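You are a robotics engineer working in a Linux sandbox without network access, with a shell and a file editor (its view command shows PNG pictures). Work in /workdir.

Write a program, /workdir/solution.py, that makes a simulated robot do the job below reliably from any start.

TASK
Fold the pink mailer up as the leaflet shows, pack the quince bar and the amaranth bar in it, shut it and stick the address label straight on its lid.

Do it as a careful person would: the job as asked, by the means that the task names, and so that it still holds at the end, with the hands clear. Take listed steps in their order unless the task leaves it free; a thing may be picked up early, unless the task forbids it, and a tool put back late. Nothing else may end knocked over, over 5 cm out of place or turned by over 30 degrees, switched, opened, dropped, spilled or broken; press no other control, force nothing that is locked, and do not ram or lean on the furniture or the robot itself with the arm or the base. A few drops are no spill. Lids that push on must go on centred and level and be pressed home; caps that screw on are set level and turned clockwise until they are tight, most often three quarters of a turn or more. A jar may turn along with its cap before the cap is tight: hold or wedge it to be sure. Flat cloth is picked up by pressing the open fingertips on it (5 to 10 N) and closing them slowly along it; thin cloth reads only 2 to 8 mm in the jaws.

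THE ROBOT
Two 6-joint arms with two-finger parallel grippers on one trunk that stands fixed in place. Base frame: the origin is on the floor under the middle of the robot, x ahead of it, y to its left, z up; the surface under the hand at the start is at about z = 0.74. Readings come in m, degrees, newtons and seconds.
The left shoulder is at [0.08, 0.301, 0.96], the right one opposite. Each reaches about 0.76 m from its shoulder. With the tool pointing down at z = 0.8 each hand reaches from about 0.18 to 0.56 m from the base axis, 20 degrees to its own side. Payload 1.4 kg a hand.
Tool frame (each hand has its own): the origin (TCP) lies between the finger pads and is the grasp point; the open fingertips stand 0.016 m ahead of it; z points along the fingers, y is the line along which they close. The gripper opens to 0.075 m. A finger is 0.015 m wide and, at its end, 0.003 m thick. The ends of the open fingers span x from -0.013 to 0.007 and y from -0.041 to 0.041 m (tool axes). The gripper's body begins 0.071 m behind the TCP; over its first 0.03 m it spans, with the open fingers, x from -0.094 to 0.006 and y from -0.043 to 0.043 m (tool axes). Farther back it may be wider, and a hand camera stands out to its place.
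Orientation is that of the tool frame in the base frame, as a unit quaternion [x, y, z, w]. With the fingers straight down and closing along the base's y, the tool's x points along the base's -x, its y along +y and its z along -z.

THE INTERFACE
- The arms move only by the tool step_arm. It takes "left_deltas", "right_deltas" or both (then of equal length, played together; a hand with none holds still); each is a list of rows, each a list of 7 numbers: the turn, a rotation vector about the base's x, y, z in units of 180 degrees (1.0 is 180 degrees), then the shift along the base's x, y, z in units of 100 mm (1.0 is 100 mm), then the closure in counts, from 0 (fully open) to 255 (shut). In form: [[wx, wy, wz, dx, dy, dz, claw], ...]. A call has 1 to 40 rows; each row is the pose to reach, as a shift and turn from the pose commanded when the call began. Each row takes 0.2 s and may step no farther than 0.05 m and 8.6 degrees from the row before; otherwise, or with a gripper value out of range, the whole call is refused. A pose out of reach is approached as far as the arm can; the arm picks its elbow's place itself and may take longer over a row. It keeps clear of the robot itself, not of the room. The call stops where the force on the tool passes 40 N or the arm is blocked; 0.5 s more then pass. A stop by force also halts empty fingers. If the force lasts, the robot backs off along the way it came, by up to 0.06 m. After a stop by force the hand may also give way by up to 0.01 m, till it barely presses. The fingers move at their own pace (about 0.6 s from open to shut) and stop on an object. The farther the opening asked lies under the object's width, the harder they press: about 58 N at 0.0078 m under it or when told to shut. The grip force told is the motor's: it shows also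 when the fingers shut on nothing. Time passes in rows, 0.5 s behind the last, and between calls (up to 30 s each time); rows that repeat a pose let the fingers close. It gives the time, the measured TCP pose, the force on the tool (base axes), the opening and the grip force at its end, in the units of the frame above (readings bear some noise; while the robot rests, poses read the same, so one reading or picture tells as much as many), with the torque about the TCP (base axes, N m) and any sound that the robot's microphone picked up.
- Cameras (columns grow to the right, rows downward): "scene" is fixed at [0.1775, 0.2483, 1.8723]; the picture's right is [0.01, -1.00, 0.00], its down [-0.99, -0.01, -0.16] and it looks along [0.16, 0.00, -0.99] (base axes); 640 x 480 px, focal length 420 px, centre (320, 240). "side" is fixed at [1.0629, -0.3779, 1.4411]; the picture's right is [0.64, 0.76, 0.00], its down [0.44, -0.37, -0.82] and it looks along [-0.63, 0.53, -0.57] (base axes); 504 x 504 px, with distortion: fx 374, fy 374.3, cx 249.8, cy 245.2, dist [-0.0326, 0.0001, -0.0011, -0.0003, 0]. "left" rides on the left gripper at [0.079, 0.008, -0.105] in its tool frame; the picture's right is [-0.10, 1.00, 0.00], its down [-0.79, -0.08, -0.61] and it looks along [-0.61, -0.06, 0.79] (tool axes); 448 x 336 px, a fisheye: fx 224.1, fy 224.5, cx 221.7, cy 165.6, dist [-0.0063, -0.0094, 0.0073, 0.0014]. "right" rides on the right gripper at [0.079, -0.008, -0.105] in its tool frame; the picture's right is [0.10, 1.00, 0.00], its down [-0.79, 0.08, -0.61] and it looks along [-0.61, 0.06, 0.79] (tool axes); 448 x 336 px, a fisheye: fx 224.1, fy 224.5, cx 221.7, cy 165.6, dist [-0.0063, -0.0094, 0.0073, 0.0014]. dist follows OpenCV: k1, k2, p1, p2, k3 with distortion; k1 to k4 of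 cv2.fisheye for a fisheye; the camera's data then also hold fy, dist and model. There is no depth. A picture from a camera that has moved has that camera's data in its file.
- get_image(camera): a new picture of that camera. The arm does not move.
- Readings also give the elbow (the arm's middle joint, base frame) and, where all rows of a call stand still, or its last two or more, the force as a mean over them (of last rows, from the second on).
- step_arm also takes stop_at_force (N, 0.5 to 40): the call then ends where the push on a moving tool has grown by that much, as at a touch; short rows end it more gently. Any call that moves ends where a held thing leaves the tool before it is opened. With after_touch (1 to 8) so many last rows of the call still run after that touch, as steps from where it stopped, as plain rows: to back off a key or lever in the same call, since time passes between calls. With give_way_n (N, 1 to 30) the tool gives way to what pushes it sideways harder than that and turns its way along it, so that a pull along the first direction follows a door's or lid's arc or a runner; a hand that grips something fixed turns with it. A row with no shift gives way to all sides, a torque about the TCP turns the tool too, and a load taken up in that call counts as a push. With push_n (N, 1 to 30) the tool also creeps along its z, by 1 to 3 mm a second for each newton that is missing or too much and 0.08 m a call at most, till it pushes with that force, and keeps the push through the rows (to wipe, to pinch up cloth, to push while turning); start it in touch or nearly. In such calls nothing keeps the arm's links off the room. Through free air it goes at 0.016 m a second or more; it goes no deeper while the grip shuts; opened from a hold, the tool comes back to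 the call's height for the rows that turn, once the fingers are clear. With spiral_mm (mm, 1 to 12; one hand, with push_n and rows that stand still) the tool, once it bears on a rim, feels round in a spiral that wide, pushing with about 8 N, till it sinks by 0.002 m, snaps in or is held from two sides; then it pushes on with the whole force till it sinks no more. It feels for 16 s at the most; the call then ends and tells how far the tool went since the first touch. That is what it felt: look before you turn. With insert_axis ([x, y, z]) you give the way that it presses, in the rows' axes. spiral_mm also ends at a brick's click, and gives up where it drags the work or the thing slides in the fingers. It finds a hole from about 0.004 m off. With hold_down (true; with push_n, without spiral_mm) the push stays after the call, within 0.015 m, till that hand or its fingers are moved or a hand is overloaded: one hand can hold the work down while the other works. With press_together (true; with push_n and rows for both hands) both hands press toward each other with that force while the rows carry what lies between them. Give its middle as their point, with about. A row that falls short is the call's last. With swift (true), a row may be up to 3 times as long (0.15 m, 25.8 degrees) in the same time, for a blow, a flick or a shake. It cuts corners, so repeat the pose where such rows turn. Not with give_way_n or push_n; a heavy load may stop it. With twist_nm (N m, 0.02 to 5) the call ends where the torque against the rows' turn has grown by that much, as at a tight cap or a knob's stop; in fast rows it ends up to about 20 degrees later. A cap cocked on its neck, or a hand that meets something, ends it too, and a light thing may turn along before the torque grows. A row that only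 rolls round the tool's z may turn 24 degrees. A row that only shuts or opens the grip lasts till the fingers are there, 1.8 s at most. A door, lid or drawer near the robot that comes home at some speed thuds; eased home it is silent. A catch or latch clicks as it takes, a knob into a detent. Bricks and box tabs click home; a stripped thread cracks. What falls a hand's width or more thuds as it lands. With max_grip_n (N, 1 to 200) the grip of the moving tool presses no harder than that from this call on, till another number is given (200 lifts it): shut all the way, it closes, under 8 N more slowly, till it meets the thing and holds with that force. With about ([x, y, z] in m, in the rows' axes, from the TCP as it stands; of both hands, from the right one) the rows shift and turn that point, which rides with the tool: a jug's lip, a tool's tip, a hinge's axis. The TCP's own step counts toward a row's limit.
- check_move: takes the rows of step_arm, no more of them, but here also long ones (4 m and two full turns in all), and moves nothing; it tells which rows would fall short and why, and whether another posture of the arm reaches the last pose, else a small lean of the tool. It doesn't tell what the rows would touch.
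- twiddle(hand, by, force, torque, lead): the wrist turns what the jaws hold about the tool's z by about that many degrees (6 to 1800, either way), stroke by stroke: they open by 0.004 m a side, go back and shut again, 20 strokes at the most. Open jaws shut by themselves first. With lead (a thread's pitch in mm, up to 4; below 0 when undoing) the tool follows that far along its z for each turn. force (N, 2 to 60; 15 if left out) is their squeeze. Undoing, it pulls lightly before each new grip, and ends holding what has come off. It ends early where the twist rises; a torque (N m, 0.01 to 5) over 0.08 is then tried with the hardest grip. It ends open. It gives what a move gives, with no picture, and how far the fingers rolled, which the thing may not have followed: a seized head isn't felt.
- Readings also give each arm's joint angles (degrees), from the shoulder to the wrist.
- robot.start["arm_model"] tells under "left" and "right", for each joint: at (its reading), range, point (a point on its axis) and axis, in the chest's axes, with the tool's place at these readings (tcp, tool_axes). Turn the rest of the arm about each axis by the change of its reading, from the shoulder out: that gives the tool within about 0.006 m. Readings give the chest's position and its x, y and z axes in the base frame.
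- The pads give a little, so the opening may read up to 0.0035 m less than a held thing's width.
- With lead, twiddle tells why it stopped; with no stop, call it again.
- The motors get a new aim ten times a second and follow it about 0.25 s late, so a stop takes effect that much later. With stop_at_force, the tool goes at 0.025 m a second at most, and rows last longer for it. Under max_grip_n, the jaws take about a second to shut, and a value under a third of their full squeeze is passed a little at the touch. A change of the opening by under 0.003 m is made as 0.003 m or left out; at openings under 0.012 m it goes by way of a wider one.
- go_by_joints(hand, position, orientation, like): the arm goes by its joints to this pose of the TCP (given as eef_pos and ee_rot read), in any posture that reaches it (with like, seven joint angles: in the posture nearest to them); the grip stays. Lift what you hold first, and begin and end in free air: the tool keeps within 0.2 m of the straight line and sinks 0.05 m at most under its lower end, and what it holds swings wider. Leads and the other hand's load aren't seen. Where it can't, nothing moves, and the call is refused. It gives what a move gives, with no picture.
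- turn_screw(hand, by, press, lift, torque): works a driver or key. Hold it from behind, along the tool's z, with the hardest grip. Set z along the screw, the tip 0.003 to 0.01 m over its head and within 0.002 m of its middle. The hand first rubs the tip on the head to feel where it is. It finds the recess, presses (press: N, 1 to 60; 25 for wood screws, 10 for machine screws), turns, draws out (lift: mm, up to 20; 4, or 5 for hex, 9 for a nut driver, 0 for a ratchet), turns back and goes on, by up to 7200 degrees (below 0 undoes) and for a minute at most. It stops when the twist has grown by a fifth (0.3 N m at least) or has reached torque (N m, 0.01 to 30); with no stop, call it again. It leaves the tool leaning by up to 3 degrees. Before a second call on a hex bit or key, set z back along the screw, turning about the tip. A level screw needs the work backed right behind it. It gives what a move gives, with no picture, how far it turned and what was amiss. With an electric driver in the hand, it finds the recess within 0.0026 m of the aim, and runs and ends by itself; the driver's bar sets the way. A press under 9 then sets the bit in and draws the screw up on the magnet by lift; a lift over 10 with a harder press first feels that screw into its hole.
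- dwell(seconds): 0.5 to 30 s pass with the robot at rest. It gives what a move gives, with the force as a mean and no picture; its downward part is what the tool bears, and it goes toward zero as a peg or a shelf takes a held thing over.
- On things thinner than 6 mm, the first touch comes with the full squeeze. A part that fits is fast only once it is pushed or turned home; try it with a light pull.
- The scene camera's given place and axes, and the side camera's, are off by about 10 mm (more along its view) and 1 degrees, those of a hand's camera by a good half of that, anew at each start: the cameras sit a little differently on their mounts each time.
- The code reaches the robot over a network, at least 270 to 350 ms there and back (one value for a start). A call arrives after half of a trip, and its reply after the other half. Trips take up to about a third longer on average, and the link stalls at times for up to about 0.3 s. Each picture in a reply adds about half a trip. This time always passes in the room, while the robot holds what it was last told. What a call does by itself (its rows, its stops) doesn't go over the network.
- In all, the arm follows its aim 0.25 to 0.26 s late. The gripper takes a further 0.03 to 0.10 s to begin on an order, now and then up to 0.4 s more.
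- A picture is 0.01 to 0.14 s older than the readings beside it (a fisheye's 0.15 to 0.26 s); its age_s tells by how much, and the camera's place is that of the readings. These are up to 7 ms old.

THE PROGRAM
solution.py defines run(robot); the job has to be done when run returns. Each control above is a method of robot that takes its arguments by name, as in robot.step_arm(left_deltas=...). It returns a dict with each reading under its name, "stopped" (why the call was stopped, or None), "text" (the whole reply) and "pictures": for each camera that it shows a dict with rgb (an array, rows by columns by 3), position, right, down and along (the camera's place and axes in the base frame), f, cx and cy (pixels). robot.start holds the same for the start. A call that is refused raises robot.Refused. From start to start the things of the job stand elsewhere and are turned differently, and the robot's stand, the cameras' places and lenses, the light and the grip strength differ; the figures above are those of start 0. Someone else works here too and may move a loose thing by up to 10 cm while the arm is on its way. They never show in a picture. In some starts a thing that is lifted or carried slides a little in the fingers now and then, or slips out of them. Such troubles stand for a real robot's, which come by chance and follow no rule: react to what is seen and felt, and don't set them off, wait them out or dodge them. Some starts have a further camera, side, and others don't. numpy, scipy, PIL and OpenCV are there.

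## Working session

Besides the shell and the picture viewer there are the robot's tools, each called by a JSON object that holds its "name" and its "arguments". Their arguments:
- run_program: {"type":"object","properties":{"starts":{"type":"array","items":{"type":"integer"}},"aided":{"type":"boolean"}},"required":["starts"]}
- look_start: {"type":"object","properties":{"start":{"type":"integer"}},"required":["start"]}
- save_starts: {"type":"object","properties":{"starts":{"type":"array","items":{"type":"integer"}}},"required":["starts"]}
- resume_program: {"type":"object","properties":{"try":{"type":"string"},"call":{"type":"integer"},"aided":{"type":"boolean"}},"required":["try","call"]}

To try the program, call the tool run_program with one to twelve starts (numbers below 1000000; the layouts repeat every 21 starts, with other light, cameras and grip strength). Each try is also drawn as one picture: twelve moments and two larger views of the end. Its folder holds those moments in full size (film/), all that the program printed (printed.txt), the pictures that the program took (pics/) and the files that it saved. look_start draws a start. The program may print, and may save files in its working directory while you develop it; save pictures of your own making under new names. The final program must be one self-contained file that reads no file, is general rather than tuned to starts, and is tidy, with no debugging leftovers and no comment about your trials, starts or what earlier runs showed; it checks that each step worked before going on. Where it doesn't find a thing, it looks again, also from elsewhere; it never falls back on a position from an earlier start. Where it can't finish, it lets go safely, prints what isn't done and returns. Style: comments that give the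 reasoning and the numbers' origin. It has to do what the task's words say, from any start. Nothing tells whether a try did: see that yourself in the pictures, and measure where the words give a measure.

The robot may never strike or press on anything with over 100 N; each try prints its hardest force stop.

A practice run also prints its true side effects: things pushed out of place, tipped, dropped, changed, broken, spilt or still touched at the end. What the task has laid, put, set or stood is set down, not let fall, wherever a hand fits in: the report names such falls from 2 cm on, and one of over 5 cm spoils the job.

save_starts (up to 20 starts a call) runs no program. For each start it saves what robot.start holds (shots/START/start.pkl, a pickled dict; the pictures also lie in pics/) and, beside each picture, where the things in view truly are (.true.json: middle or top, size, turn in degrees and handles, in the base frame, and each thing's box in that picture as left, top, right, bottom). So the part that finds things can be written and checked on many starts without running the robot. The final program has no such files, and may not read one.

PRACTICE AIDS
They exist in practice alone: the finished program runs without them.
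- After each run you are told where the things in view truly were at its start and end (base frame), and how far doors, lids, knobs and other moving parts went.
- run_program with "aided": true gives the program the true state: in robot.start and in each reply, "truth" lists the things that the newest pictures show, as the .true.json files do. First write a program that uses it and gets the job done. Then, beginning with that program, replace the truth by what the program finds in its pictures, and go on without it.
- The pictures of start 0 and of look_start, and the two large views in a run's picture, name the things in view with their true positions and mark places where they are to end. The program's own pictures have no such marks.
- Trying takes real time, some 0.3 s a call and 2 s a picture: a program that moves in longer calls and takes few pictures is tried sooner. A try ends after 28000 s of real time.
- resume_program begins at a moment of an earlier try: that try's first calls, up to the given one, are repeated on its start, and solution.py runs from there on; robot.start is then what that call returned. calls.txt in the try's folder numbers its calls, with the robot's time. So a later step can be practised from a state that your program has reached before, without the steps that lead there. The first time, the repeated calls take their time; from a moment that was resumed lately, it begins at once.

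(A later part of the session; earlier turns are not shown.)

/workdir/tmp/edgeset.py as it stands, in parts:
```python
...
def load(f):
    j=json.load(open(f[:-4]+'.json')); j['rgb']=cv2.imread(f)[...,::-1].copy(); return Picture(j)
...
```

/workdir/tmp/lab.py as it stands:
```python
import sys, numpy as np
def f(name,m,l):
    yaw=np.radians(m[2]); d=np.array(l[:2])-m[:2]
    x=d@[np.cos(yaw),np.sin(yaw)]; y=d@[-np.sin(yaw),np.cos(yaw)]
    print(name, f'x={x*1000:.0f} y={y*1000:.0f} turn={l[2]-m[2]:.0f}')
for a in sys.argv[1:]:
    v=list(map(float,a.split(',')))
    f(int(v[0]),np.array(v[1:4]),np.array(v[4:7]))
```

{"name": "run_program", "arguments": {"starts": [372541,514419,750461,60909,661826,363754,92372,236875,176817,532685,666547,360339]}}

```text
start 372541: the program ran to its end; ended at 1460 s after 523 calls; force stops 0; side effects: none; picture: runs/145_start372541/film.png
truly, at the start (base frame, m): pink mailer middle [0.464, -0.028, 0.741], turned -83.0 degrees; quince bar middle [0.438, 0.374, 0.75], turned -72.0 degrees; pink mailer inside top [0.468, -0.027, 0.743], turned -83.0 degrees; amaranth bar middle [0.634, 0.421, 0.749], turned -158.0 degrees; address label middle [0.471, -0.412, 0.815], turned -58.0 degrees; pink mailer right front ear middle [0.393, -0.145, 0.741], turned to -0.0 degrees (shut 90.0, open 0.0); pink mailer front wall middle [0.379, -0.038, 0.741], turned to 0.0 degrees (shut 90.0, open 0.0); pink mailer right outer wall middle [0.478, -0.149, 0.741], turned to -0.0 degrees (shut 90.0, open 0.0); pink mailer right wall top middle [0.483, -0.186, 0.741], turned to -0.0 degrees (shut 90.0, open 0.0); pink mailer left front ear middle [0.367, 0.069, 0.741], turned to -0.0 degrees (shut 90.0, open 0.0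); pink mailer right inner wall middle [0.487, -0.222, 0.741], turned to -0.0 degrees (shut 90.0, open 0.0); pink mailer right back ear middle [0.56, -0.124, 0.741], turned to 0.0 degrees (shut 90.0, open 0.0); pink mailer left outer wall middle [0.449, 0.094, 0.741], turned to -0.0 degrees (shut 90.0, open 0.0); pink mailer back wall middle [0.549, -0.017, 0.741], turned to -0.0 degrees (shut 90.0, open 0.0); pink mailer left wall top middle [0.444, 0.131, 0.741], turned to -0.0 degrees (shut 90.0, open 0.0); pink mailer left back ear middle [0.534, 0.089, 0.741], turned to 0.0 degrees (shut 90.0, open 0.0)
truly, at the end (base frame, m): pink mailer middle [0.441, 0.076, 0.741], turned -63.0 degrees; quince bar middle [0.441, 0.072, 0.753], turned -62.0 degrees; pink mailer inside top [0.445, 0.078, 0.743], turned -63.0 degrees; amaranth bar middle [0.442, 0.07, 0.772], turned 118.0 degrees; address label middle [0.45, 0.057, 0.809], turned -64.0 degrees; label feeder middle [0.508, -0.389, 0.777], turned -58.0 degrees
truly, parts that move: pink mailer right front ear turns from 90 (shut) to 0 (open) degrees: -0 at the start, -27.9 to 154.6 on the way, 89.5 at the end; pink mailer front wall turns from 90 (shut) to 0 (open) degrees: 0 at the start, -0.3 to 146.6 on the way, 89.3 at the end; pink mailer right outer wall turns from 90 (shut) to 0 (open) degrees: -0 at the start, -0.1 to 90.4 on the way, 89.6 at the end; pink mailer right wall top turns from 90 (shut) to 0 (open) degrees: -0 at the start, -0 to 98.2 on the way, 94 at the end; pink mailer left front ear turns from 90 (shut) to 0 (open) degrees: -0 at the start, -27.9 to 159.4 on the way, 89.5 at the end; pink mailer right inner wall turns from 90 (shut) to 0 (open) degrees: -0 at the start, -1.2 to 101.5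 on the way, 85.4 at the end; pink mailer right back ear turns from 90 (shut) to 0 (open) degrees: 0 at the start, -24.3 to 156.1 on the way, 89.5 at the end; pink mailer left outer wall turns from 90 (shut) to 0 (open) degrees: -0 at the start, -5.1 to 90.5 on the way, 89.6 at the end
The mailer is folded, packed, shut and labelled.

start 514419: the program ran to its end; ended at 1354 s after 480 calls; force stops 0; side effects: none; picture: runs/145_start514419/film.png
truly, at the start (base frame, m): pink mailer middle [0.48, -0.025, 0.741], turned -112.0 degrees; quince bar middle [0.337, 0.348, 0.75], turned 28.0 degrees; pink mailer inside top [0.483, -0.026, 0.743], turned -112.0 degrees; amaranth bar middle [0.329, 0.177, 0.749], turned 139.0 degrees; address label middle [0.399, -0.388, 0.815], turned -86.0 degrees; pink mailer left front ear middle [0.442, 0.107, 0.741], turned to -0.0 degrees (shut 90.0, open 0.0); pink mailer front wall middle [0.401, 0.007, 0.741], turned to 0.0 degrees (shut 90.0, open 0.0); pink mailer right front ear middle [0.361, -0.093, 0.741], turned to -0.0 degrees (shut 90.0, open 0.0); pink mailer right wall top middle [0.42, -0.173, 0.741], turned to -0.0 degrees (shut 90.0, open 0.0); pink mailer right outer wall middle [0.434, -0.138, 0.741], turned to -0.0 degrees (shut 90.0, open 0.0); pink mailer right inner wall middle [0.406, -0.207, 0.741], turned to -0.0 degrees (shut 90.0, open 0.0); pink mailer left outer wall middle [0.525, 0.089, 0.741], turned to -0.0 degrees (shut 90.0, open 0.0); pink mailer left wall top middle [0.539, 0.124, 0.741], turned to -0.0 degrees (shut 90.0, open 0.0); pink mailer left inner wall middle [0.553, 0.157, 0.741], turned to -0.0 degrees (shut 90.0, open 0.0); pink mailer right back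 ear middle [0.517, -0.156, 0.741], turned to 0.0 degrees (shut 90.0, open 0.0); pink mailer left back ear middle [0.598, 0.044, 0.741], turned to 0.0 degrees (shut 90.0, open 0.0)
truly, at the end (base frame, m): pink mailer middle [0.396, 0.064, 0.741], turned -80.0 degrees; quince bar middle [0.393, 0.059, 0.753], turned -80.0 degrees; pink mailer inside top [0.4, 0.065, 0.743], turned -80.0 degrees; amaranth bar middle [0.392, 0.061, 0.772], turned 99.0 degrees; address label middle [0.398, 0.049, 0.809], turned -81.0 degrees; label feeder middle [0.441, -0.385, 0.777], turned -86.0 degrees
truly, parts that move: pink mailer left front ear turns from 90 (shut) to 0 (open) degrees: -0 at the start, -27.9 to 165.3 on the way, 89.5 at the end; pink mailer front wall turns from 90 (shut) to 0 (open) degrees: 0 at the start, -2.7 to 146.8 on the way, 89.3 at the end; pink mailer right front ear turns from 90 (shut) to 0 (open) degrees: -0 at the start, -27.9 to 148.2 on the way, 89.5 at the end; pink mailer right wall top turns from 90 (shut) to 0 (open) degrees: -0 at the start, -0 to 98.1 on the way, 93.8 at the end; pink mailer right outer wall turns from 90 (shut) to 0 (open) degrees: -0 at the start, -0.1 to 90.4 on the way, 89.6 at the end; pink mailer right inner wall turns from 90 (shut) to 0 (open) degrees: -0 at the start, -0.1 to 111.6 on the way, 85.6 at the end; pink mailer left outer wall turns from 90 (shut) to 0 (open) degrees: -0 at the start, -0.1 to 90.5 on the way, 89.6 at the end; pink mailer left wall top turns from 90 (shut) to 0 (open) degrees: -0 at the start, -8.7 to 98.6 on the way, 91.5 at the end
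The mailer is folded, packed, shut and labelled.

start 750461: the program ran to its end; ended at 1311 s after 470 calls; force stops 0; side effects: none; picture: runs/145_start750461/film.png
truly, at the start (base frame, m): pink mailer middle [0.476, 0.067, 0.741], turned 89.0 degrees; quince bar middle [0.472, 0.348, 0.75], turned 98.0 degrees; pink mailer inside top [0.472, 0.067, 0.743], turned 89.0 degrees; amaranth bar middle [0.599, 0.293, 0.749], turned 46.0 degrees; address label middle [0.401, -0.391, 0.815], turned -105.0 degrees; pink mailer left lid wing middle [0.305, -0.032, 0.741], turned to 0.0 degrees (shut 90.0, open 0.0); pink mailer left back ear middle [0.39, -0.039, 0.741], turned to 0.0 degrees (shut 90.0, open 0.0); pink mailer left wall top middle [0.473, -0.093, 0.741], turned to -0.0 degrees (shut 90.0, open 0.0); pink mailer left inner wall middle [0.472, -0.13, 0.741], turned to -0.0 degrees (shut 90.0, open 0.0); pink mailer left outer wall middle [0.474, -0.056, 0.741], turned to -0.0 degrees (shut 90.0, open 0.0); pink mailer lid middle [0.307, 0.07, 0.741], turned to -0.0 degrees (shut 90.0, open 0.0); pink mailer back wall middle [0.39, 0.068, 0.741], turned to -0.0 degrees (shut 90.0, open 0.0); pink mailer tuck flap middle [0.227, 0.072, 0.741], turned to -0.0 degrees (shut 90.0, open 0.0); pink mailer left front ear middle [0.558, -0.043, 0.741], turned to -0.0 degrees (shut 90.0, open 0.0); pink mailer right lid wing middle [0.309, 0.172, 0.741], turned to 0.0 degrees (shut 90.0, open 0.0); pink mailer right back ear middle [0.394, 0.176, 0.741], turned to 0.0 degrees (shut 90.0, open 0.0)
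truly, at the end (base frame, m): pink mailer middle [0.402, 0.074, 0.741], turned -80.0 degrees; quince bar middle [0.401, 0.071, 0.753], turned 100.0 degrees; pink mailer inside top [0.406, 0.075, 0.743], turned -80.0 degrees; amaranth bar middle [0.402, 0.072, 0.772], turned -79.0 degrees; address label middle [0.407, 0.059, 0.809], turned -80.0 degrees; label feeder middle [0.442, -0.402, 0.777], turned -105.0 degrees
truly, parts that move: pink mailer left lid wing turns from 90 (shut) to 0 (open) degrees: 0 at the start, 0 to 154.7 on the way, 91.4 at the end; pink mailer left back ear turns from 90 (shut) to 0 (open) degrees: 0 at the start, -29.8 to 157.6 on the way, 89.5 at the end; pink mailer left wall top turns from 90 (shut) to 0 (open) degrees: -0 at the start, -0 to 97.9 on the way, 90.9 at the end; pink mailer left inner wall turns from 90 (shut) to 0 (open) degrees: -0 at the start, -0.1 to 111.5 on the way, 88.5 at the end; pink mailer left outer wall turns from 90 (shut) to 0 (open) degrees: -0 at the start, -1.6 to 90.5 on the way, 89.6 at the end; pink mailer lid turns from 90 (shut) to 0 (open) degrees: -0 at the start, -5.8 to 91.5 on the way, 91.5 at the end; pink mailer back wall turns from 90 (shut) to 0 (open) degrees: -0 at the start, -0.1 to 147.6 on the way, 91.1 at the end; pink mailer tuck flap turns from 90 (shut) to 0 (open) degrees: -0 at the start, -0 to 127.9 on the way, 88.1 at the end
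The mailer is folded, packed, shut and labelled.

start 60909: the program ran to its end; ended at 1332 s after 463 calls; force stops 0; side effects: none; picture: runs/145_start60909/film.png
truly, at the start (base frame, m): pink mailer middle [0.371, 0.11, 0.741], turned -71.0 degrees; quince bar middle [0.361, 0.405, 0.75], turned -94.0 degrees; pink mailer inside top [0.374, 0.111, 0.743], turned -71.0 degrees; amaranth bar middle [0.473, 0.439, 0.749], turned 123.0 degrees; address label middle [0.381, -0.34, 0.815], turned -96.0 degrees; pink mailer right front ear middle [0.326, -0.019, 0.741], turned to -0.0 degrees (shut 90.0, open 0.0); pink mailer front wall middle [0.29, 0.083, 0.741], turned to 0.0 degrees (shut 90.0, open 0.0); pink mailer left inner wall middle [0.307, 0.296, 0.741], turned to -0.0 degrees (shut 90.0, open 0.0); pink mailer left wall top middle [0.319, 0.261, 0.741], turned to -0.0 degrees (shut 90.0, open 0.0); pink mailer left outer wall middle [0.331, 0.226, 0.741], turned to -0.0 degrees (shut 90.0, open 0.0); pink mailer right outer wall middle [0.41, -0.006, 0.741], turned to -0.0 degrees (shut 90.0, open 0.0); pink mailer left front ear middle [0.256, 0.185, 0.741], turned to -0.0 degrees (shut 90.0, open 0.0); pink mailer right wall top middle [0.422, -0.041, 0.741], turned to -0.0 degrees (shut 90.0, open 0.0); pink mailer right inner wall middle [0.434, -0.076, 0.741], turned to -0.0 degrees (shut 90.0, open 0.0); pink mailer left back ear middle [0.416, 0.239, 0.741], turned to 0.0 degrees (shut 90.0, open 0.0); pink mailer right back ear middle [0.485, 0.035, 0.741], turned to 0.0 degrees (shut 90.0, open 0.0)
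truly, at the end (base frame, m): pink mailer middle [0.395, 0.072, 0.741], turned -81.0 degrees; quince bar middle [0.394, 0.07, 0.753], turned 99.0 degrees; pink mailer inside top [0.399, 0.073, 0.743], turned -81.0 degrees; amaranth bar middle [0.396, 0.07, 0.772], turned 99.0 degrees; address label middle [0.406, 0.059, 0.809], turned -81.0 degrees; label feeder middle [0.424, -0.345, 0.777], turned -96.0 degrees
truly, parts that move: pink mailer right front ear turns from 90 (shut) to 0 (open) degrees: -0 at the start, -28.9 to 156.6 on the way, 89.5 at the end; pink mailer front wall turns from 90 (shut) to 0 (open) degrees: 0 at the start, -3.6 to 147.5 on the way, 89.3 at the end; pink mailer left inner wall turns from 90 (shut) to 0 (open) degrees: -0 at the start, -0.3 to 111.4 on the way, 87.8 at the end; pink mailer left wall top turns from 90 (shut) to 0 (open) degrees: -0 at the start, -8.2 to 98.9 on the way, 91.6 at the end; pink mailer left outer wall turns from 90 (shut) to 0 (open) degrees: -0 at the start, -0 to 90.5 on the way, 89.6 at the end; pink mailer right outer wall turns from 90 (shut) to 0 (open) degrees: -0 at the start, -0 to 90.4 on the way, 89.6 at the end; pink mailer left front ear turns from 90 (shut) to 0 (open) degrees: -0 at the start, -28.9 to 161.8 on the way, 89.5 at the end; pink mailer right wall top turns from 90 (shut) to 0 (open) degrees: -0 at the start, -0.1 to 99.1 on the way, 93.9 at the end
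The mailer is folded, packed, shut and labelled.

start 661826: the program ran to its end; ended at 1385 s after 501 calls; force stops 0; side effects: none; picture: runs/145_start661826/film.png
truly, at the start (base frame, m): pink mailer middle [0.52, 0.067, 0.741], turned 158.0 degrees; quince bar middle [0.481, 0.251, 0.75], turned -13.0 degrees; pink mailer inside top [0.519, 0.063, 0.743], turned 158.0 degrees; amaranth bar middle [0.573, 0.327, 0.749], turned 91.0 degrees; address label middle [0.458, -0.371, 0.815], turned -104.0 degrees; pink mailer right inner wall middle [0.338, 0.14, 0.741], turned to -0.0 degrees (shut 90.0, open 0.0); pink mailer right wall top middle [0.372, 0.126, 0.741], turned to -0.0 degrees (shut 90.0, open 0.0); pink mailer right front ear middle [0.452, 0.185, 0.741], turned to -0.0 degrees (shut 90.0, open 0.0); pink mailer right outer wall middle [0.407, 0.112, 0.741], turned to -0.0 degrees (shut 90.0, open 0.0); pink mailer right lid wing middle [0.363, -0.052, 0.741], turned to 0.0 degrees (shut 90.0, open 0.0); pink mailer right back ear middle [0.389, 0.029, 0.741], turned to 0.0 degrees (shut 90.0, open 0.0); pink mailer front wall middle [0.552, 0.146, 0.741], turned to 0.0 degrees (shut 90.0, open 0.0); pink mailer tuck flap middle [0.428, -0.165, 0.741], turned to -0.0 degrees (shut 90.0, open 0.0); pink mailer lid middle [0.458, -0.09, 0.741], turned to -0.0 degrees (shut 90.0, open 0.0); pink mailer back wall middle [0.489, -0.013, 0.741], turned to -0.0 degrees (shut 90.0, open 0.0); pink mailer left front ear middle [0.652, 0.105, 0.741], turned to -0.0 degrees (shut 90.0, open 0.0)
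truly, at the end (base frame, m): pink mailer middle [0.399, 0.067, 0.741], turned -82.0 degrees; quince bar middle [0.399, 0.065, 0.753], turned -82.0 degrees; pink mailer inside top [0.403, 0.068, 0.743], turned -82.0 degrees; amaranth bar middle [0.399, 0.064, 0.772], turned 99.0 degrees; address label middle [0.402, 0.05, 0.81], turned -82.0 degrees; label feeder middle [0.5, -0.382, 0.777], turned -104.0 degrees
truly, parts that move: pink mailer right inner wall turns from 90 (shut) to 0 (open) degrees: -0 at the start, -0.1 to 109.1 on the way, 85.5 at the end; pink mailer right wall top turns from 90 (shut) to 0 (open) degrees: -0 at the start, -0 to 98.8 on the way, 93.8 at the end; pink mailer right front ear turns from 90 (shut) to 0 (open) degrees: -0 at the start, -27.9 to 152 on the way, 89.5 at the end; pink mailer right outer wall turns from 90 (shut) to 0 (open) degrees: -0 at the start, -0 to 90.4 on the way, 89.6 at the end; pink mailer right lid wing turns from 90 (shut) to 0 (open) degrees: 0 at the start, 0 to 152.5 on the way, 89.9 at the end; pink mailer right back ear turns from 90 (shut) to 0 (open) degrees: 0 at the start, -27.9 to 157.4 on the way, 89.5 at the end; pink mailer front wall turns from 90 (shut) to 0 (open) degrees: 0 at the start, -1.5 to 146.6 on the way, 89.3 at the end; pink mailer tuck flap turns from 90 (shut) to 0 (open) degrees: -0 at the start, -0 to 130.5 on the way, 88.1 at the end
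The mailer is folded, packed, shut and labelled.

start 363754: the program ran to its end; ended at 1489 s after 515 calls; force stops 0; side effects: none; picture: runs/145_start363754/film.png
truly, at the start (base frame, m): pink mailer middle [0.492, -0.005, 0.741], turned -180.0 degrees; quince bar middle [0.555, 0.185, 0.75], turned 86.0 degrees; pink mailer inside top [0.492, -0.009, 0.743], turned -180.0 degrees; amaranth bar middle [0.488, 0.308, 0.749], turned 176.0 degrees; address label middle [0.418, -0.44, 0.815], turned -100.0 degrees; pink mailer right front ear middle [0.383, 0.078, 0.741], turned to -0.0 degrees (shut 90.0, open 0.0); pink mailer right back ear middle [0.384, -0.09, 0.741], turned to 0.0 degrees (shut 90.0, open 0.0); pink mailer right lid wing middle [0.391, -0.175, 0.741], turned to 0.0 degrees (shut 90.0, open 0.0); pink mailer right wall top middle [0.332, -0.006, 0.741], turned to -0.0 degrees (shut 90.0, open 0.0); pink mailer right inner wall middle [0.295, -0.006, 0.741], turned to -0.0 degrees (shut 90.0, open 0.0); pink mailer right outer wall middle [0.369, -0.006, 0.741], turned to -0.0 degrees (shut 90.0, open 0.0); pink mailer front wall middle [0.491, 0.08, 0.741], turned to 0.0 degrees (shut 90.0, open 0.0); pink mailer back wall middle [0.492, -0.091, 0.741], turned to -0.0 degrees (shut 90.0, open 0.0); pink mailer lid middle [0.493, -0.175, 0.741], turned to -0.0 degrees (shut 90.0, open 0.0); pink mailer tuck flap middle [0.493, -0.255, 0.741], turned to -0.0 degrees (shut 90.0, open 0.0); pink mailer left front ear middle [0.599, 0.08, 0.741], turned to -0.0 degrees (shut 90.0, open 0.0)
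truly, at the end (base frame, m): pink mailer middle [0.4, 0.071, 0.741], turned -81.0 degrees; quince bar middle [0.396, 0.067, 0.753], turned 99.0 degrees; pink mailer inside top [0.404, 0.071, 0.743], turned -81.0 degrees; amaranth bar middle [0.394, 0.069, 0.772], turned 99.0 degrees; address label middle [0.403, 0.054, 0.809], turned -82.0 degrees; label feeder middle [0.46, -0.447, 0.777], turned -100.0 degrees
truly, parts that move: pink mailer right front ear turns from 90 (shut) to 0 (open) degrees: -0 at the start, -27.9 to 156.8 on the way, 89.5 at the end; pink mailer right back ear turns from 90 (shut) to 0 (open) degrees: 0 at the start, -30.9 to 162.9 on the way, 89.5 at the end; pink mailer right lid wing turns from 90 (shut) to 0 (open) degrees: 0 at the start, -3.3 to 150.1 on the way, 89.1 at the end; pink mailer right wall top turns from 90 (shut) to 0 (open) degrees: -0 at the start, -0.1 to 98.3 on the way, 92.7 at the end; pink mailer right inner wall turns from 90 (shut) to 0 (open) degrees: -0 at the start, -0.1 to 111.5 on the way, 86.7 at the end; pink mailer right outer wall turns from 90 (shut) to 0 (open) degrees: -0 at the start, -0.1 to 90.4 on the way, 89.6 at the end; pink mailer front wall turns from 90 (shut) to 0 (open) degrees: 0 at the start, -0.3 to 147.1 on the way, 89.3 at the end; pink mailer back wall turns from 90 (shut) to 0 (open) degrees: -0 at the start, -0.1 to 147.9 on the way, 91.1 at the end
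The mailer is folded, packed, shut and labelled.

start 92372: the program ran to its end; ended at 1422 s after 509 calls; force stops 0; side effects: none; picture: runs/145_start92372/film.png
truly, at the start (base frame, m): pink mailer middle [0.492, 0.077, 0.741], turned 170.0 degrees; quince bar middle [0.365, 0.343, 0.75], turned 52.0 degrees; pink mailer inside top [0.491, 0.073, 0.743], turned 170.0 degrees; amaranth bar middle [0.493, 0.356, 0.749], turned -22.0 degrees; address label middle [0.373, -0.31, 0.815], turned -90.0 degrees; pink mailer right lid wing middle [0.361, -0.07, 0.741], turned to 0.0 degrees (shut 90.0, open 0.0); pink mailer right back ear middle [0.371, 0.014, 0.741], turned to 0.0 degrees (shut 90.0, open 0.0); pink mailer lid middle [0.461, -0.089, 0.741], turned to -0.0 degrees (shut 90.0, open 0.0); pink mailer tuck flap middle [0.447, -0.168, 0.741], turned to -0.0 degrees (shut 90.0, open 0.0); pink mailer back wall middle [0.476, -0.007, 0.741], turned to -0.0 degrees (shut 90.0, open 0.0); pink mailer right outer wall middle [0.372, 0.099, 0.741], turned to -0.0 degrees (shut 90.0, open 0.0); pink mailer right wall top middle [0.335, 0.106, 0.741], turned to -0.0 degrees (shut 90.0, open 0.0); pink mailer right front ear middle [0.401, 0.179, 0.741], turned to -0.0 degrees (shut 90.0, open 0.0); pink mailer right inner wall middle [0.299, 0.113, 0.741], turned to -0.0 degrees (shut 90.0, open 0.0); label feeder middle [0.416, -0.31, 0.777], turned -90.0 degrees; pink mailer left lid wing middle [0.562, -0.107, 0.741], turned to 0.0 degrees (shut 90.0, open 0.0)
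truly, at the end (base frame, m): pink mailer middle [0.399, 0.073, 0.741], turned -81.0 degrees; quince bar middle [0.398, 0.068, 0.753], turned -79.0 degrees; pink mailer inside top [0.403, 0.073, 0.743], turned -81.0 degrees; amaranth bar middle [0.397, 0.069, 0.772], turned -80.0 degrees; address label middle [0.4, 0.054, 0.809], turned -82.0 degrees; label feeder middle [0.416, -0.31, 0.777], turned -90.0 degrees
truly, parts that move: pink mailer right lid wing turns from 90 (shut) to 0 (open) degrees: 0 at the start, -0.1 to 153.7 on the way, 90.9 at the end; pink mailer right back ear turns from 90 (shut) to 0 (open) degrees: 0 at the start, -27.9 to 160.8 on the way, 89.5 at the end; pink mailer lid turns from 90 (shut) to 0 (open) degrees: -0 at the start, -5.4 to 91.5 on the way, 91.5 at the end; pink mailer tuck flap turns from 90 (shut) to 0 (open) degrees: -0 at the start, -0 to 129.3 on the way, 88.1 at the end; pink mailer back wall turns from 90 (shut) to 0 (open) degrees: -0 at the start, -0.1 to 146.9 on the way, 91.1 at the end; pink mailer right outer wall turns from 90 (shut) to 0 (open) degrees: -0 at the start, -0.1 to 90.4 on the way, 89.6 at the end; pink mailer right wall top turns from 90 (shut) to 0 (open) degrees: -0 at the start, -0 to 99.2 on the way, 93.9 at the end; pink mailer right front ear turns from 90 (shut) to 0 (open) degrees: -0 at the start, -29.9 to 155.7 on the way, 89.4 at the end
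Trouble while trying to set the bars aside: stopped in row 9 (left hand): the held thing left the tool; the commanded pose is now the measured one
The mailer is folded, packed, shut and labelled.

start 236875: the program ran to its end; ended at 1455 s after 519 calls; force stops 0; side effects: none; picture: runs/145_start236875/film.png
truly, at the start (base frame, m): pink mailer middle [0.469, -0.163, 0.741], turned 44.0 degrees; quince bar middle [0.597, 0.409, 0.75], turned 10.0 degrees; pink mailer inside top [0.466, -0.16, 0.743], turned 44.0 degrees; amaranth bar middle [0.432, 0.157, 0.749], turned -62.0 degrees; address label middle [0.531, -0.43, 0.815], turned -102.0 degrees; pink mailer left back ear middle [0.333, -0.176, 0.741], turned to 0.0 degrees (shut 90.0, open 0.0); pink mailer left outer wall middle [0.38, -0.247, 0.741], turned to -0.0 degrees (shut 90.0, open 0.0); pink mailer left wall top middle [0.353, -0.273, 0.741], turned to -0.0 degrees (shut 90.0, open 0.0); pink mailer tuck flap middle [0.297, 0.018, 0.741], turned to -0.0 degrees (shut 90.0, open 0.0); pink mailer left inner wall middle [0.326, -0.298, 0.741], turned to -0.0 degrees (shut 90.0, open 0.0); pink mailer left lid wing middle [0.278, -0.111, 0.741], turned to 0.0 degrees (shut 90.0, open 0.0); pink mailer right lid wing middle [0.426, 0.03, 0.741], turned to 0.0 degrees (shut 90.0, open 0.0); pink mailer back wall middle [0.41, -0.101, 0.741], turned to -0.0 degrees (shut 90.0, open 0.0); pink mailer lid middle [0.352, -0.04, 0.741], turned to -0.0 degrees (shut 90.0, open 0.0); pink mailer left front ear middle [0.448, -0.298, 0.741], turned to -0.0 degrees (shut 90.0, open 0.0); pink mailer front wall middle [0.527, -0.225, 0.741], turned to 0.0 degrees (shut 90.0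, open 0.0)
truly, at the end (base frame, m): pink mailer middle [0.393, 0.07, 0.741], turned -81.0 degrees; quince bar middle [0.392, 0.068, 0.753], turned -82.0 degrees; pink mailer inside top [0.397, 0.071, 0.743], turned -81.0 degrees; amaranth bar middle [0.393, 0.069, 0.772], turned -81.0 degrees; address label middle [0.398, 0.052, 0.809], turned -81.0 degrees; label feeder middle [0.573, -0.439, 0.777], turned -102.0 degrees
truly, parts that move: pink mailer left back ear turns from 90 (shut) to 0 (open) degrees: 0 at the start, -27.9 to 154.5 on the way, 89.5 at the end; pink mailer left outer wall turns from 90 (shut) to 0 (open) degrees: -0 at the start, -13.2 to 90.6 on the way, 89.6 at the end; pink mailer left wall top turns from 90 (shut) to 0 (open) degrees: -0 at the start, -5.5 to 96.6 on the way, 90.9 at the end; pink mailer tuck flap turns from 90 (shut) to 0 (open) degrees: -0 at the start, -0 to 129 on the way, 88.1 at the end; pink mailer left inner wall turns from 90 (shut) to 0 (open) degrees: -0 at the start, -1 to 108.3 on the way, 88.4 at the end; pink mailer left lid wing turns from 90 (shut) to 0 (open) degrees: 0 at the start, 0 to 150.6 on the way, 89.1 at the end; pink mailer right lid wing turns from 90 (shut) to 0 (open) degrees: 0 at the start, 0 to 150.4 on the way, 89.1 at the end; pink mailer back wall turns from 90 (shut) to 0 (open) degrees: -0 at the start, -0 to 146.8 on the way, 91.1 at the end
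Trouble while trying to set the bars aside: stopped in row 1 (left hand): the held thing left the tool; the commanded pose is now the measured one
The mailer is folded, packed, shut and labelled.

start 176817: the program ran to its end; ended at 1450 s after 530 calls; force stops 0; side effects: none; picture: runs/145_start176817/film.png
truly, at the start (base frame, m): pink mailer middle [0.439, -0.071, 0.741], turned -82.0 degrees; quince bar middle [0.335, 0.394, 0.75], turned 37.0 degrees; pink mailer inside top [0.443, -0.071, 0.743], turned -82.0 degrees; amaranth bar middle [0.504, 0.317, 0.749], turned -98.0 degrees; address label middle [0.39, -0.404, 0.815], turned -126.0 degrees; pink mailer front wall middle [0.355, -0.083, 0.741], turned to 0.0 degrees (shut 90.0, open 0.0); pink mailer right front ear middle [0.371, -0.189, 0.741], turned to -0.0 degrees (shut 90.0, open 0.0); pink mailer left inner wall middle [0.412, 0.123, 0.741], turned to -0.0 degrees (shut 90.0, open 0.0); pink mailer left front ear middle [0.341, 0.024, 0.741], turned to -0.0 degrees (shut 90.0, open 0.0); pink mailer left wall top middle [0.417, 0.087, 0.741], turned to -0.0 degrees (shut 90.0, open 0.0); pink mailer left outer wall middle [0.422, 0.05, 0.741], turned to -0.0 degrees (shut 90.0, open 0.0); pink mailer right outer wall middle [0.456, -0.192, 0.741], turned to -0.0 degrees (shut 90.0, open 0.0); pink mailer right wall top middle [0.461, -0.229, 0.741], turned to -0.0 degrees (shut 90.0, open 0.0); pink mailer back wall middle [0.524, -0.059, 0.741], turned to -0.0 degrees (shut 90.0, open 0.0); pink mailer right inner wall middle [0.467, -0.265, 0.741], turned to -0.0 degrees (shut 90.0, open 0.0); pink mailer left back ear middle [0.507, 0.047, 0.741], turned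 to 0.0 degrees (shut 90.0, open 0.0)
truly, at the end (base frame, m): pink mailer middle [0.398, 0.068, 0.741], turned -81.0 degrees; quince bar middle [0.396, 0.065, 0.753], turned -79.0 degrees; pink mailer inside top [0.402, 0.069, 0.743], turned -81.0 degrees; amaranth bar middle [0.396, 0.066, 0.772], turned 99.0 degrees; address label middle [0.398, 0.052, 0.809], turned -81.0 degrees; label feeder middle [0.425, -0.429, 0.777], turned -126.0 degrees
truly, parts that move: pink mailer front wall turns from 90 (shut) to 0 (open) degrees: 0 at the start, -0.7 to 145.1 on the way, 89.3 at the end; pink mailer right front ear turns from 90 (shut) to 0 (open) degrees: -0 at the start, -23.5 to 151.1 on the way, 89.4 at the end; pink mailer left inner wall turns from 90 (shut) to 0 (open) degrees: -0 at the start, -0.1 to 111.6 on the way, 88.1 at the end; pink mailer left front ear turns from 90 (shut) to 0 (open) degrees: -0 at the start, -23.5 to 167.3 on the way, 89.5 at the end; pink mailer left wall top turns from 90 (shut) to 0 (open) degrees: -0 at the start, -13.8 to 97.2 on the way, 91.3 at the end; pink mailer left outer wall turns from 90 (shut) to 0 (open) degrees: -0 at the start, -0.1 to 90.6 on the way, 89.6 at the end; pink mailer right outer wall turns from 90 (shut) to 0 (open) degrees: -0 at the start, -0.1 to 90.4 on the way, 89.6 at the end; pink mailer right wall top turns from 90 (shut) to 0 (open) degrees: -0 at the start, -0 to 99.4 on the way, 92.6 at the end
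Trouble while trying to set the bars aside: the amaranth bar does not lie between the fingers
The mailer is folded, packed, shut and labelled.

start 532685: the program ran to its end; ended at 1422 s after 502 calls; force stops 0; side effects: none; picture: runs/145_start532685/film.png
truly, at the start (base frame, m): pink mailer middle [0.331, 0.006, 0.741], turned -102.0 degrees; quince bar middle [0.281, 0.288, 0.75], turned 5.0 degrees; pink mailer inside top [0.335, 0.006, 0.743], turned -102.0 degrees; amaranth bar middle [0.5, 0.307, 0.749], turned 135.0 degrees; address label middle [0.467, -0.393, 0.815], turned -121.0 degrees; pink mailer left wall top middle [0.364, 0.163, 0.741], turned to -0.0 degrees (shut 90.0, open 0.0); pink mailer left inner wall middle [0.371, 0.199, 0.741], turned to -0.0 degrees (shut 90.0, open 0.0); pink mailer left outer wall middle [0.356, 0.126, 0.741], turned to -0.0 degrees (shut 90.0, open 0.0); pink mailer left front ear middle [0.271, 0.129, 0.741], turned to -0.0 degrees (shut 90.0, open 0.0); pink mailer left back ear middle [0.435, 0.095, 0.741], turned to 0.0 degrees (shut 90.0, open 0.0); pink mailer right front ear middle [0.227, -0.082, 0.741], turned to -0.0 degrees (shut 90.0, open 0.0); pink mailer right outer wall middle [0.306, -0.113, 0.741], turned to -0.0 degrees (shut 90.0, open 0.0); pink mailer right wall top middle [0.299, -0.15, 0.741], turned to -0.0 degrees (shut 90.0, open 0.0); pink mailer front wall middle [0.248, 0.024, 0.741], turned to 0.0 degrees (shut 90.0, open 0.0); pink mailer left lid wing middle [0.517, 0.072, 0.741], turned to 0.0 degrees (shut 90.0, open 0.0); pink mailer back wall middle [0.415, -0.011, 0.741], turned to -0.0 degrees (shut 90.0, open 0.0)
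truly, at the end (base frame, m): pink mailer middle [0.388, 0.067, 0.741], turned -79.0 degrees; quince bar middle [0.384, 0.063, 0.753], turned -80.0 degrees; pink mailer inside top [0.392, 0.067, 0.743], turned -79.0 degrees; amaranth bar middle [0.383, 0.065, 0.772], turned 100.0 degrees; address label middle [0.39, 0.049, 0.809], turned -80.0 degrees; label feeder middle [0.504, -0.415, 0.777], turned -121.0 degrees
truly, parts that move: pink mailer left wall top turns from 90 (shut) to 0 (open) degrees: -0 at the start, -18.5 to 98.2 on the way, 90 at the end; pink mailer left inner wall turns from 90 (shut) to 0 (open) degrees: -0 at the start, -0 to 111.1 on the way, 89.4 at the end; pink mailer left outer wall turns from 90 (shut) to 0 (open) degrees: -0 at the start, -0 to 90.5 on the way, 89.6 at the end; pink mailer left front ear turns from 90 (shut) to 0 (open) degrees: -0 at the start, -25.8 to 165.1 on the way, 89.5 at the end; pink mailer left back ear turns from 90 (shut) to 0 (open) degrees: 0 at the start, -27.9 to 154.5 on the way, 89.5 at the end; pink mailer right front ear turns from 90 (shut) to 0 (open) degrees: -0 at the start, -25.8 to 151.9 on the way, 89.5 at the end; pink mailer right outer wall turns from 90 (shut) to 0 (open) degrees: -0 at the start, -0.1 to 90.4 on the way, 89.6 at the end; pink mailer right wall top turns from 90 (shut) to 0 (open) degrees: -0 at the start, -0 to 99.2 on the way, 93.8 at the end
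The mailer is folded, packed, shut and labelled.

start 666547: the program ran to its end; ended at 1527 s after 540 calls; force stops 0; side effects: none; picture: runs/145_start666547/film.png
truly, at the start (base frame, m): pink mailer middle [0.411, -0.051, 0.741], turned 112.0 degrees; quince bar middle [0.322, 0.277, 0.75], turned -74.0 degrees; pink mailer inside top [0.407, -0.052, 0.743], turned 112.0 degrees; amaranth bar middle [0.496, 0.159, 0.749], turned 127.0 degrees; address label middle [0.377, -0.407, 0.815], turned -90.0 degrees; pink mailer left back ear middle [0.373, -0.182, 0.741], turned to 0.0 degrees (shut 90.0, open 0.0); pink mailer left lid wing middle [0.293, -0.209, 0.741], turned to 0.0 degrees (shut 90.0, open 0.0); pink mailer back wall middle [0.331, -0.083, 0.741], turned to -0.0 degrees (shut 90.0, open 0.0); pink mailer left outer wall middle [0.457, -0.164, 0.741], turned to -0.0 degrees (shut 90.0, open 0.0); pink mailer lid middle [0.254, -0.115, 0.741], turned to -0.0 degrees (shut 90.0, open 0.0); pink mailer left wall top middle [0.471, -0.199, 0.741], turned to -0.0 degrees (shut 90.0, open 0.0); pink mailer left inner wall middle [0.485, -0.233, 0.741], turned to -0.0 degrees (shut 90.0, open 0.0); pink mailer right inner wall middle [0.337, 0.131, 0.741], turned to -0.0 degrees (shut 90.0, open 0.0); pink mailer right back ear middle [0.292, 0.017, 0.741], turned to 0.0 degrees (shut 90.0, open 0.0); pink mailer tuck flap middle [0.179, -0.145, 0.741], turned to -0.0 degrees (shut 90.0, open 0.0); pink mailer right wall top middle [0.351, 0.097, 0.741], turned to -0.0 degrees (shut 90.0, open 0.0)
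truly, at the end (base frame, m): pink mailer middle [0.403, 0.067, 0.741], turned -82.0 degrees; quince bar middle [0.402, 0.063, 0.753], turned -81.0 degrees; pink mailer inside top [0.407, 0.067, 0.743], turned -82.0 degrees; amaranth bar middle [0.403, 0.064, 0.772], turned 99.0 degrees; address label middle [0.396, 0.046, 0.809], turned -83.0 degrees; label feeder middle [0.42, -0.406, 0.777], turned -90.0 degrees
truly, parts that move: pink mailer left back ear turns from 90 (shut) to 0 (open) degrees: 0 at the start, -25.6 to 160.4 on the way, 89.5 at the end; pink mailer left lid wing turns from 90 (shut) to 0 (open) degrees: 0 at the start, 0 to 153.7 on the way, 91 at the end; pink mailer back wall turns from 90 (shut) to 0 (open) degrees: -0 at the start, -0.1 to 145.8 on the way, 91.1 at the end; pink mailer left outer wall turns from 90 (shut) to 0 (open) degrees: -0 at the start, -0.1 to 90.5 on the way, 89.6 at the end; pink mailer lid turns from 90 (shut) to 0 (open) degrees: -0 at the start, -2.6 to 91.5 on the way, 91.5 at the end; pink mailer left wall top turns from 90 (shut) to 0 (open) degrees: -0 at the start, -3.7 to 94.5 on the way, 90 at the end; pink mailer left inner wall turns from 90 (shut) to 0 (open) degrees: -0 at the start, -0 to 112.4 on the way, 89.3 at the end; pink mailer right inner wall turns from 90 (shut) to 0 (open) degrees: -0 at the start, -0 to 106.5 on the way, 85.6 at the end
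Trouble while trying to set the bars aside: the amaranth bar does not lie between the fingers
The mailer is folded, packed, shut and labelled.

start 360339: the program ran to its end; ended at 1427 s after 501 calls; force stops 0; side effects: none; picture: runs/145_start360339/film.png
truly, at the start (base frame, m): pink mailer middle [0.494, 0.119, 0.741], turned 63.0 degrees; quince bar middle [0.501, 0.56, 0.75], turned 117.0 degrees; pink mailer inside top [0.49, 0.121, 0.743], turned 63.0 degrees; amaranth bar middle [0.365, 0.464, 0.749], turned -1.0 degrees; address label middle [0.411, -0.248, 0.815], turned -89.0 degrees; pink mailer left lid wing middle [0.297, 0.105, 0.741], turned to 0.0 degrees (shut 90.0, open 0.0); pink mailer left back ear middle [0.37, 0.062, 0.741], turned to 0.0 degrees (shut 90.0, open 0.0); pink mailer right lid wing middle [0.39, 0.287, 0.741], turned to 0.0 degrees (shut 90.0, open 0.0); pink mailer tuck flap middle [0.271, 0.233, 0.741], turned to -0.0 degrees (shut 90.0, open 0.0); pink mailer left inner wall middle [0.404, -0.056, 0.741], turned to -0.0 degrees (shut 90.0, open 0.0); pink mailer left wall top middle [0.421, -0.023, 0.741], turned to -0.0 degrees (shut 90.0, open 0.0); pink mailer left outer wall middle [0.438, 0.01, 0.741], turned to -0.0 degrees (shut 90.0, open 0.0); pink mailer lid middle [0.343, 0.196, 0.741], turned to -0.0 degrees (shut 90.0, open 0.0); pink mailer right back ear middle [0.468, 0.253, 0.741], turned to 0.0 degrees (shut 90.0, open 0.0); pink mailer back wall middle [0.417, 0.158, 0.741], turned to -0.0 degrees (shut 90.0, open 0.0); pink mailer left front ear middle [0.519, -0.015, 0.741], turned to -0.0 degrees (shut 90.0, open 0.0)
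truly, at the end (base frame, m): pink mailer middle [0.408, 0.064, 0.741], turned -79.0 degrees; quince bar middle [0.41, 0.064, 0.753], turned -78.0 degrees; pink mailer inside top [0.412, 0.064, 0.743], turned -79.0 degrees; amaranth bar middle [0.41, 0.061, 0.772], turned -79.0 degrees; address label middle [0.416, 0.044, 0.809], turned -77.0 degrees; label feeder middle [0.454, -0.247, 0.777], turned -89.0 degrees
truly, parts that move: pink mailer left lid wing turns from 90 (shut) to 0 (open) degrees: 0 at the start, 0 to 155.8 on the way, 92.1 at the end; pink mailer left back ear turns from 90 (shut) to 0 (open) degrees: 0 at the start, -30.8 to 159.1 on the way, 89.4 at the end; pink mailer right lid wing turns from 90 (shut) to 0 (open) degrees: 0 at the start, -4.7 to 153.9 on the way, 91 at the end; pink mailer tuck flap turns from 90 (shut) to 0 (open) degrees: -0 at the start, -0 to 124.6 on the way, 88.2 at the end; pink mailer left inner wall turns from 90 (shut) to 0 (open) degrees: -0 at the start, -0 to 111.6 on the way, 89 at the end; pink mailer left wall top turns from 90 (shut) to 0 (open) degrees: -0 at the start, -0 to 98.1 on the way, 90.4 at the end; pink mailer left outer wall turns from 90 (shut) to 0 (open) degrees: -0 at the start, -0.1 to 90.6 on the way, 89.6 at the end; pink mailer lid turns from 90 (shut) to 0 (open) degrees: -0 at the start, -6 to 91.5 on the way, 91.4 at the end
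Trouble while trying to pack the quince bar: stopped in row 3 (left hand): the held thing left the tool; the commanded pose is now the measured one
The mailer is folded, packed, shut and labelled.
```

```bash
cd /workdir; python3 tmp/lab.py 372541,0.441,0.076,-63,0.45,0.057,-64 514419,0.396,0.064,-80,0.398,0.049,-81 750461,0.402,0.074,-80,0.407,0.059,-80 60909,0.395,0.072,-81,0.406,0.059,-81 661826,0.399,0.067,-82,0.402,0.05,-82 363754,0.4,0.071,-81,0.403,0.054,-82 92372,0.399,0.073,-81,0.4,0.054,-82 236875,0.393,0.07,-81,0.398,0.052,-81 176817,0.398,0.068,-81,0.398,0.052,-81 532685,0.388,0.067,-79,0.39,0.049,-80 666547,0.403,0.067,-82,0.396,0.046,-83 360339,0.408,0.064,-79,0.416,0.044,-77
cat > tmp/ends.py <<'E'
import sys, glob, json, numpy as np, cv2, os
run=sys.argv[1]; cols=[]
def num(f): return int(os.path.basename(f).split('_')[0])
for d in sorted(glob.glob(f'runs/{run}_start*')):
    f=max(glob.glob(d+'/pics/*_scene.png'),key=num); j=json.load(open(f[:-4]+'.json')); im=cv2.imread(f)
    q=np.array([0.40,0.065,0.81])-j['position']; z=q@j['along']; u,v=int(j['cx']+j['f']*(q@j['right'])/z), int(j['cy']+j['f']*(q@j['down'])/z); r=int(j['f']*0.135/z)
    im=cv2.copyMakeBorder(im,r,r,r,r,0); c=cv2.resize(im[v:v+2*r,u:u+2*r],(280,280),interpolation=cv2.INTER_CUBIC); cv2.putText(c,d.split('start')[1],(3,15),0,0.5,(0,255,255),1)
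    s=cv2.imread(max(glob.glob(d+'/pics/*_right.png'),key=num))[:230,60:400]
    cols.append(np.vstack([c,cv2.resize(s,(280,190))]))
while len(cols)%6: cols.append(cols[0]*0)
cv2.imwrite('tmp/m.png',np.vstack([np.hstack(cols[i:i+6]) for i in range(0,len(cols),6)]))
E
python3 tmp/ends.py 145
```

```text
372541 x=21 y=-1 turn=-1
514419 x=15 y=-1 turn=-1
750461 x=16 y=2 turn=0
60909 x=15 y=9 turn=0
661826 x=17 y=1 turn=0
363754 x=17 y=0 turn=-1
92372 x=19 y=-2 turn=-1
236875 x=19 y=2 turn=0
176817 x=16 y=-3 turn=0
532685 x=18 y=-1 turn=-1
666547 x=20 y=-10 turn=-1
360339 x=21 y=4 turn=2
```

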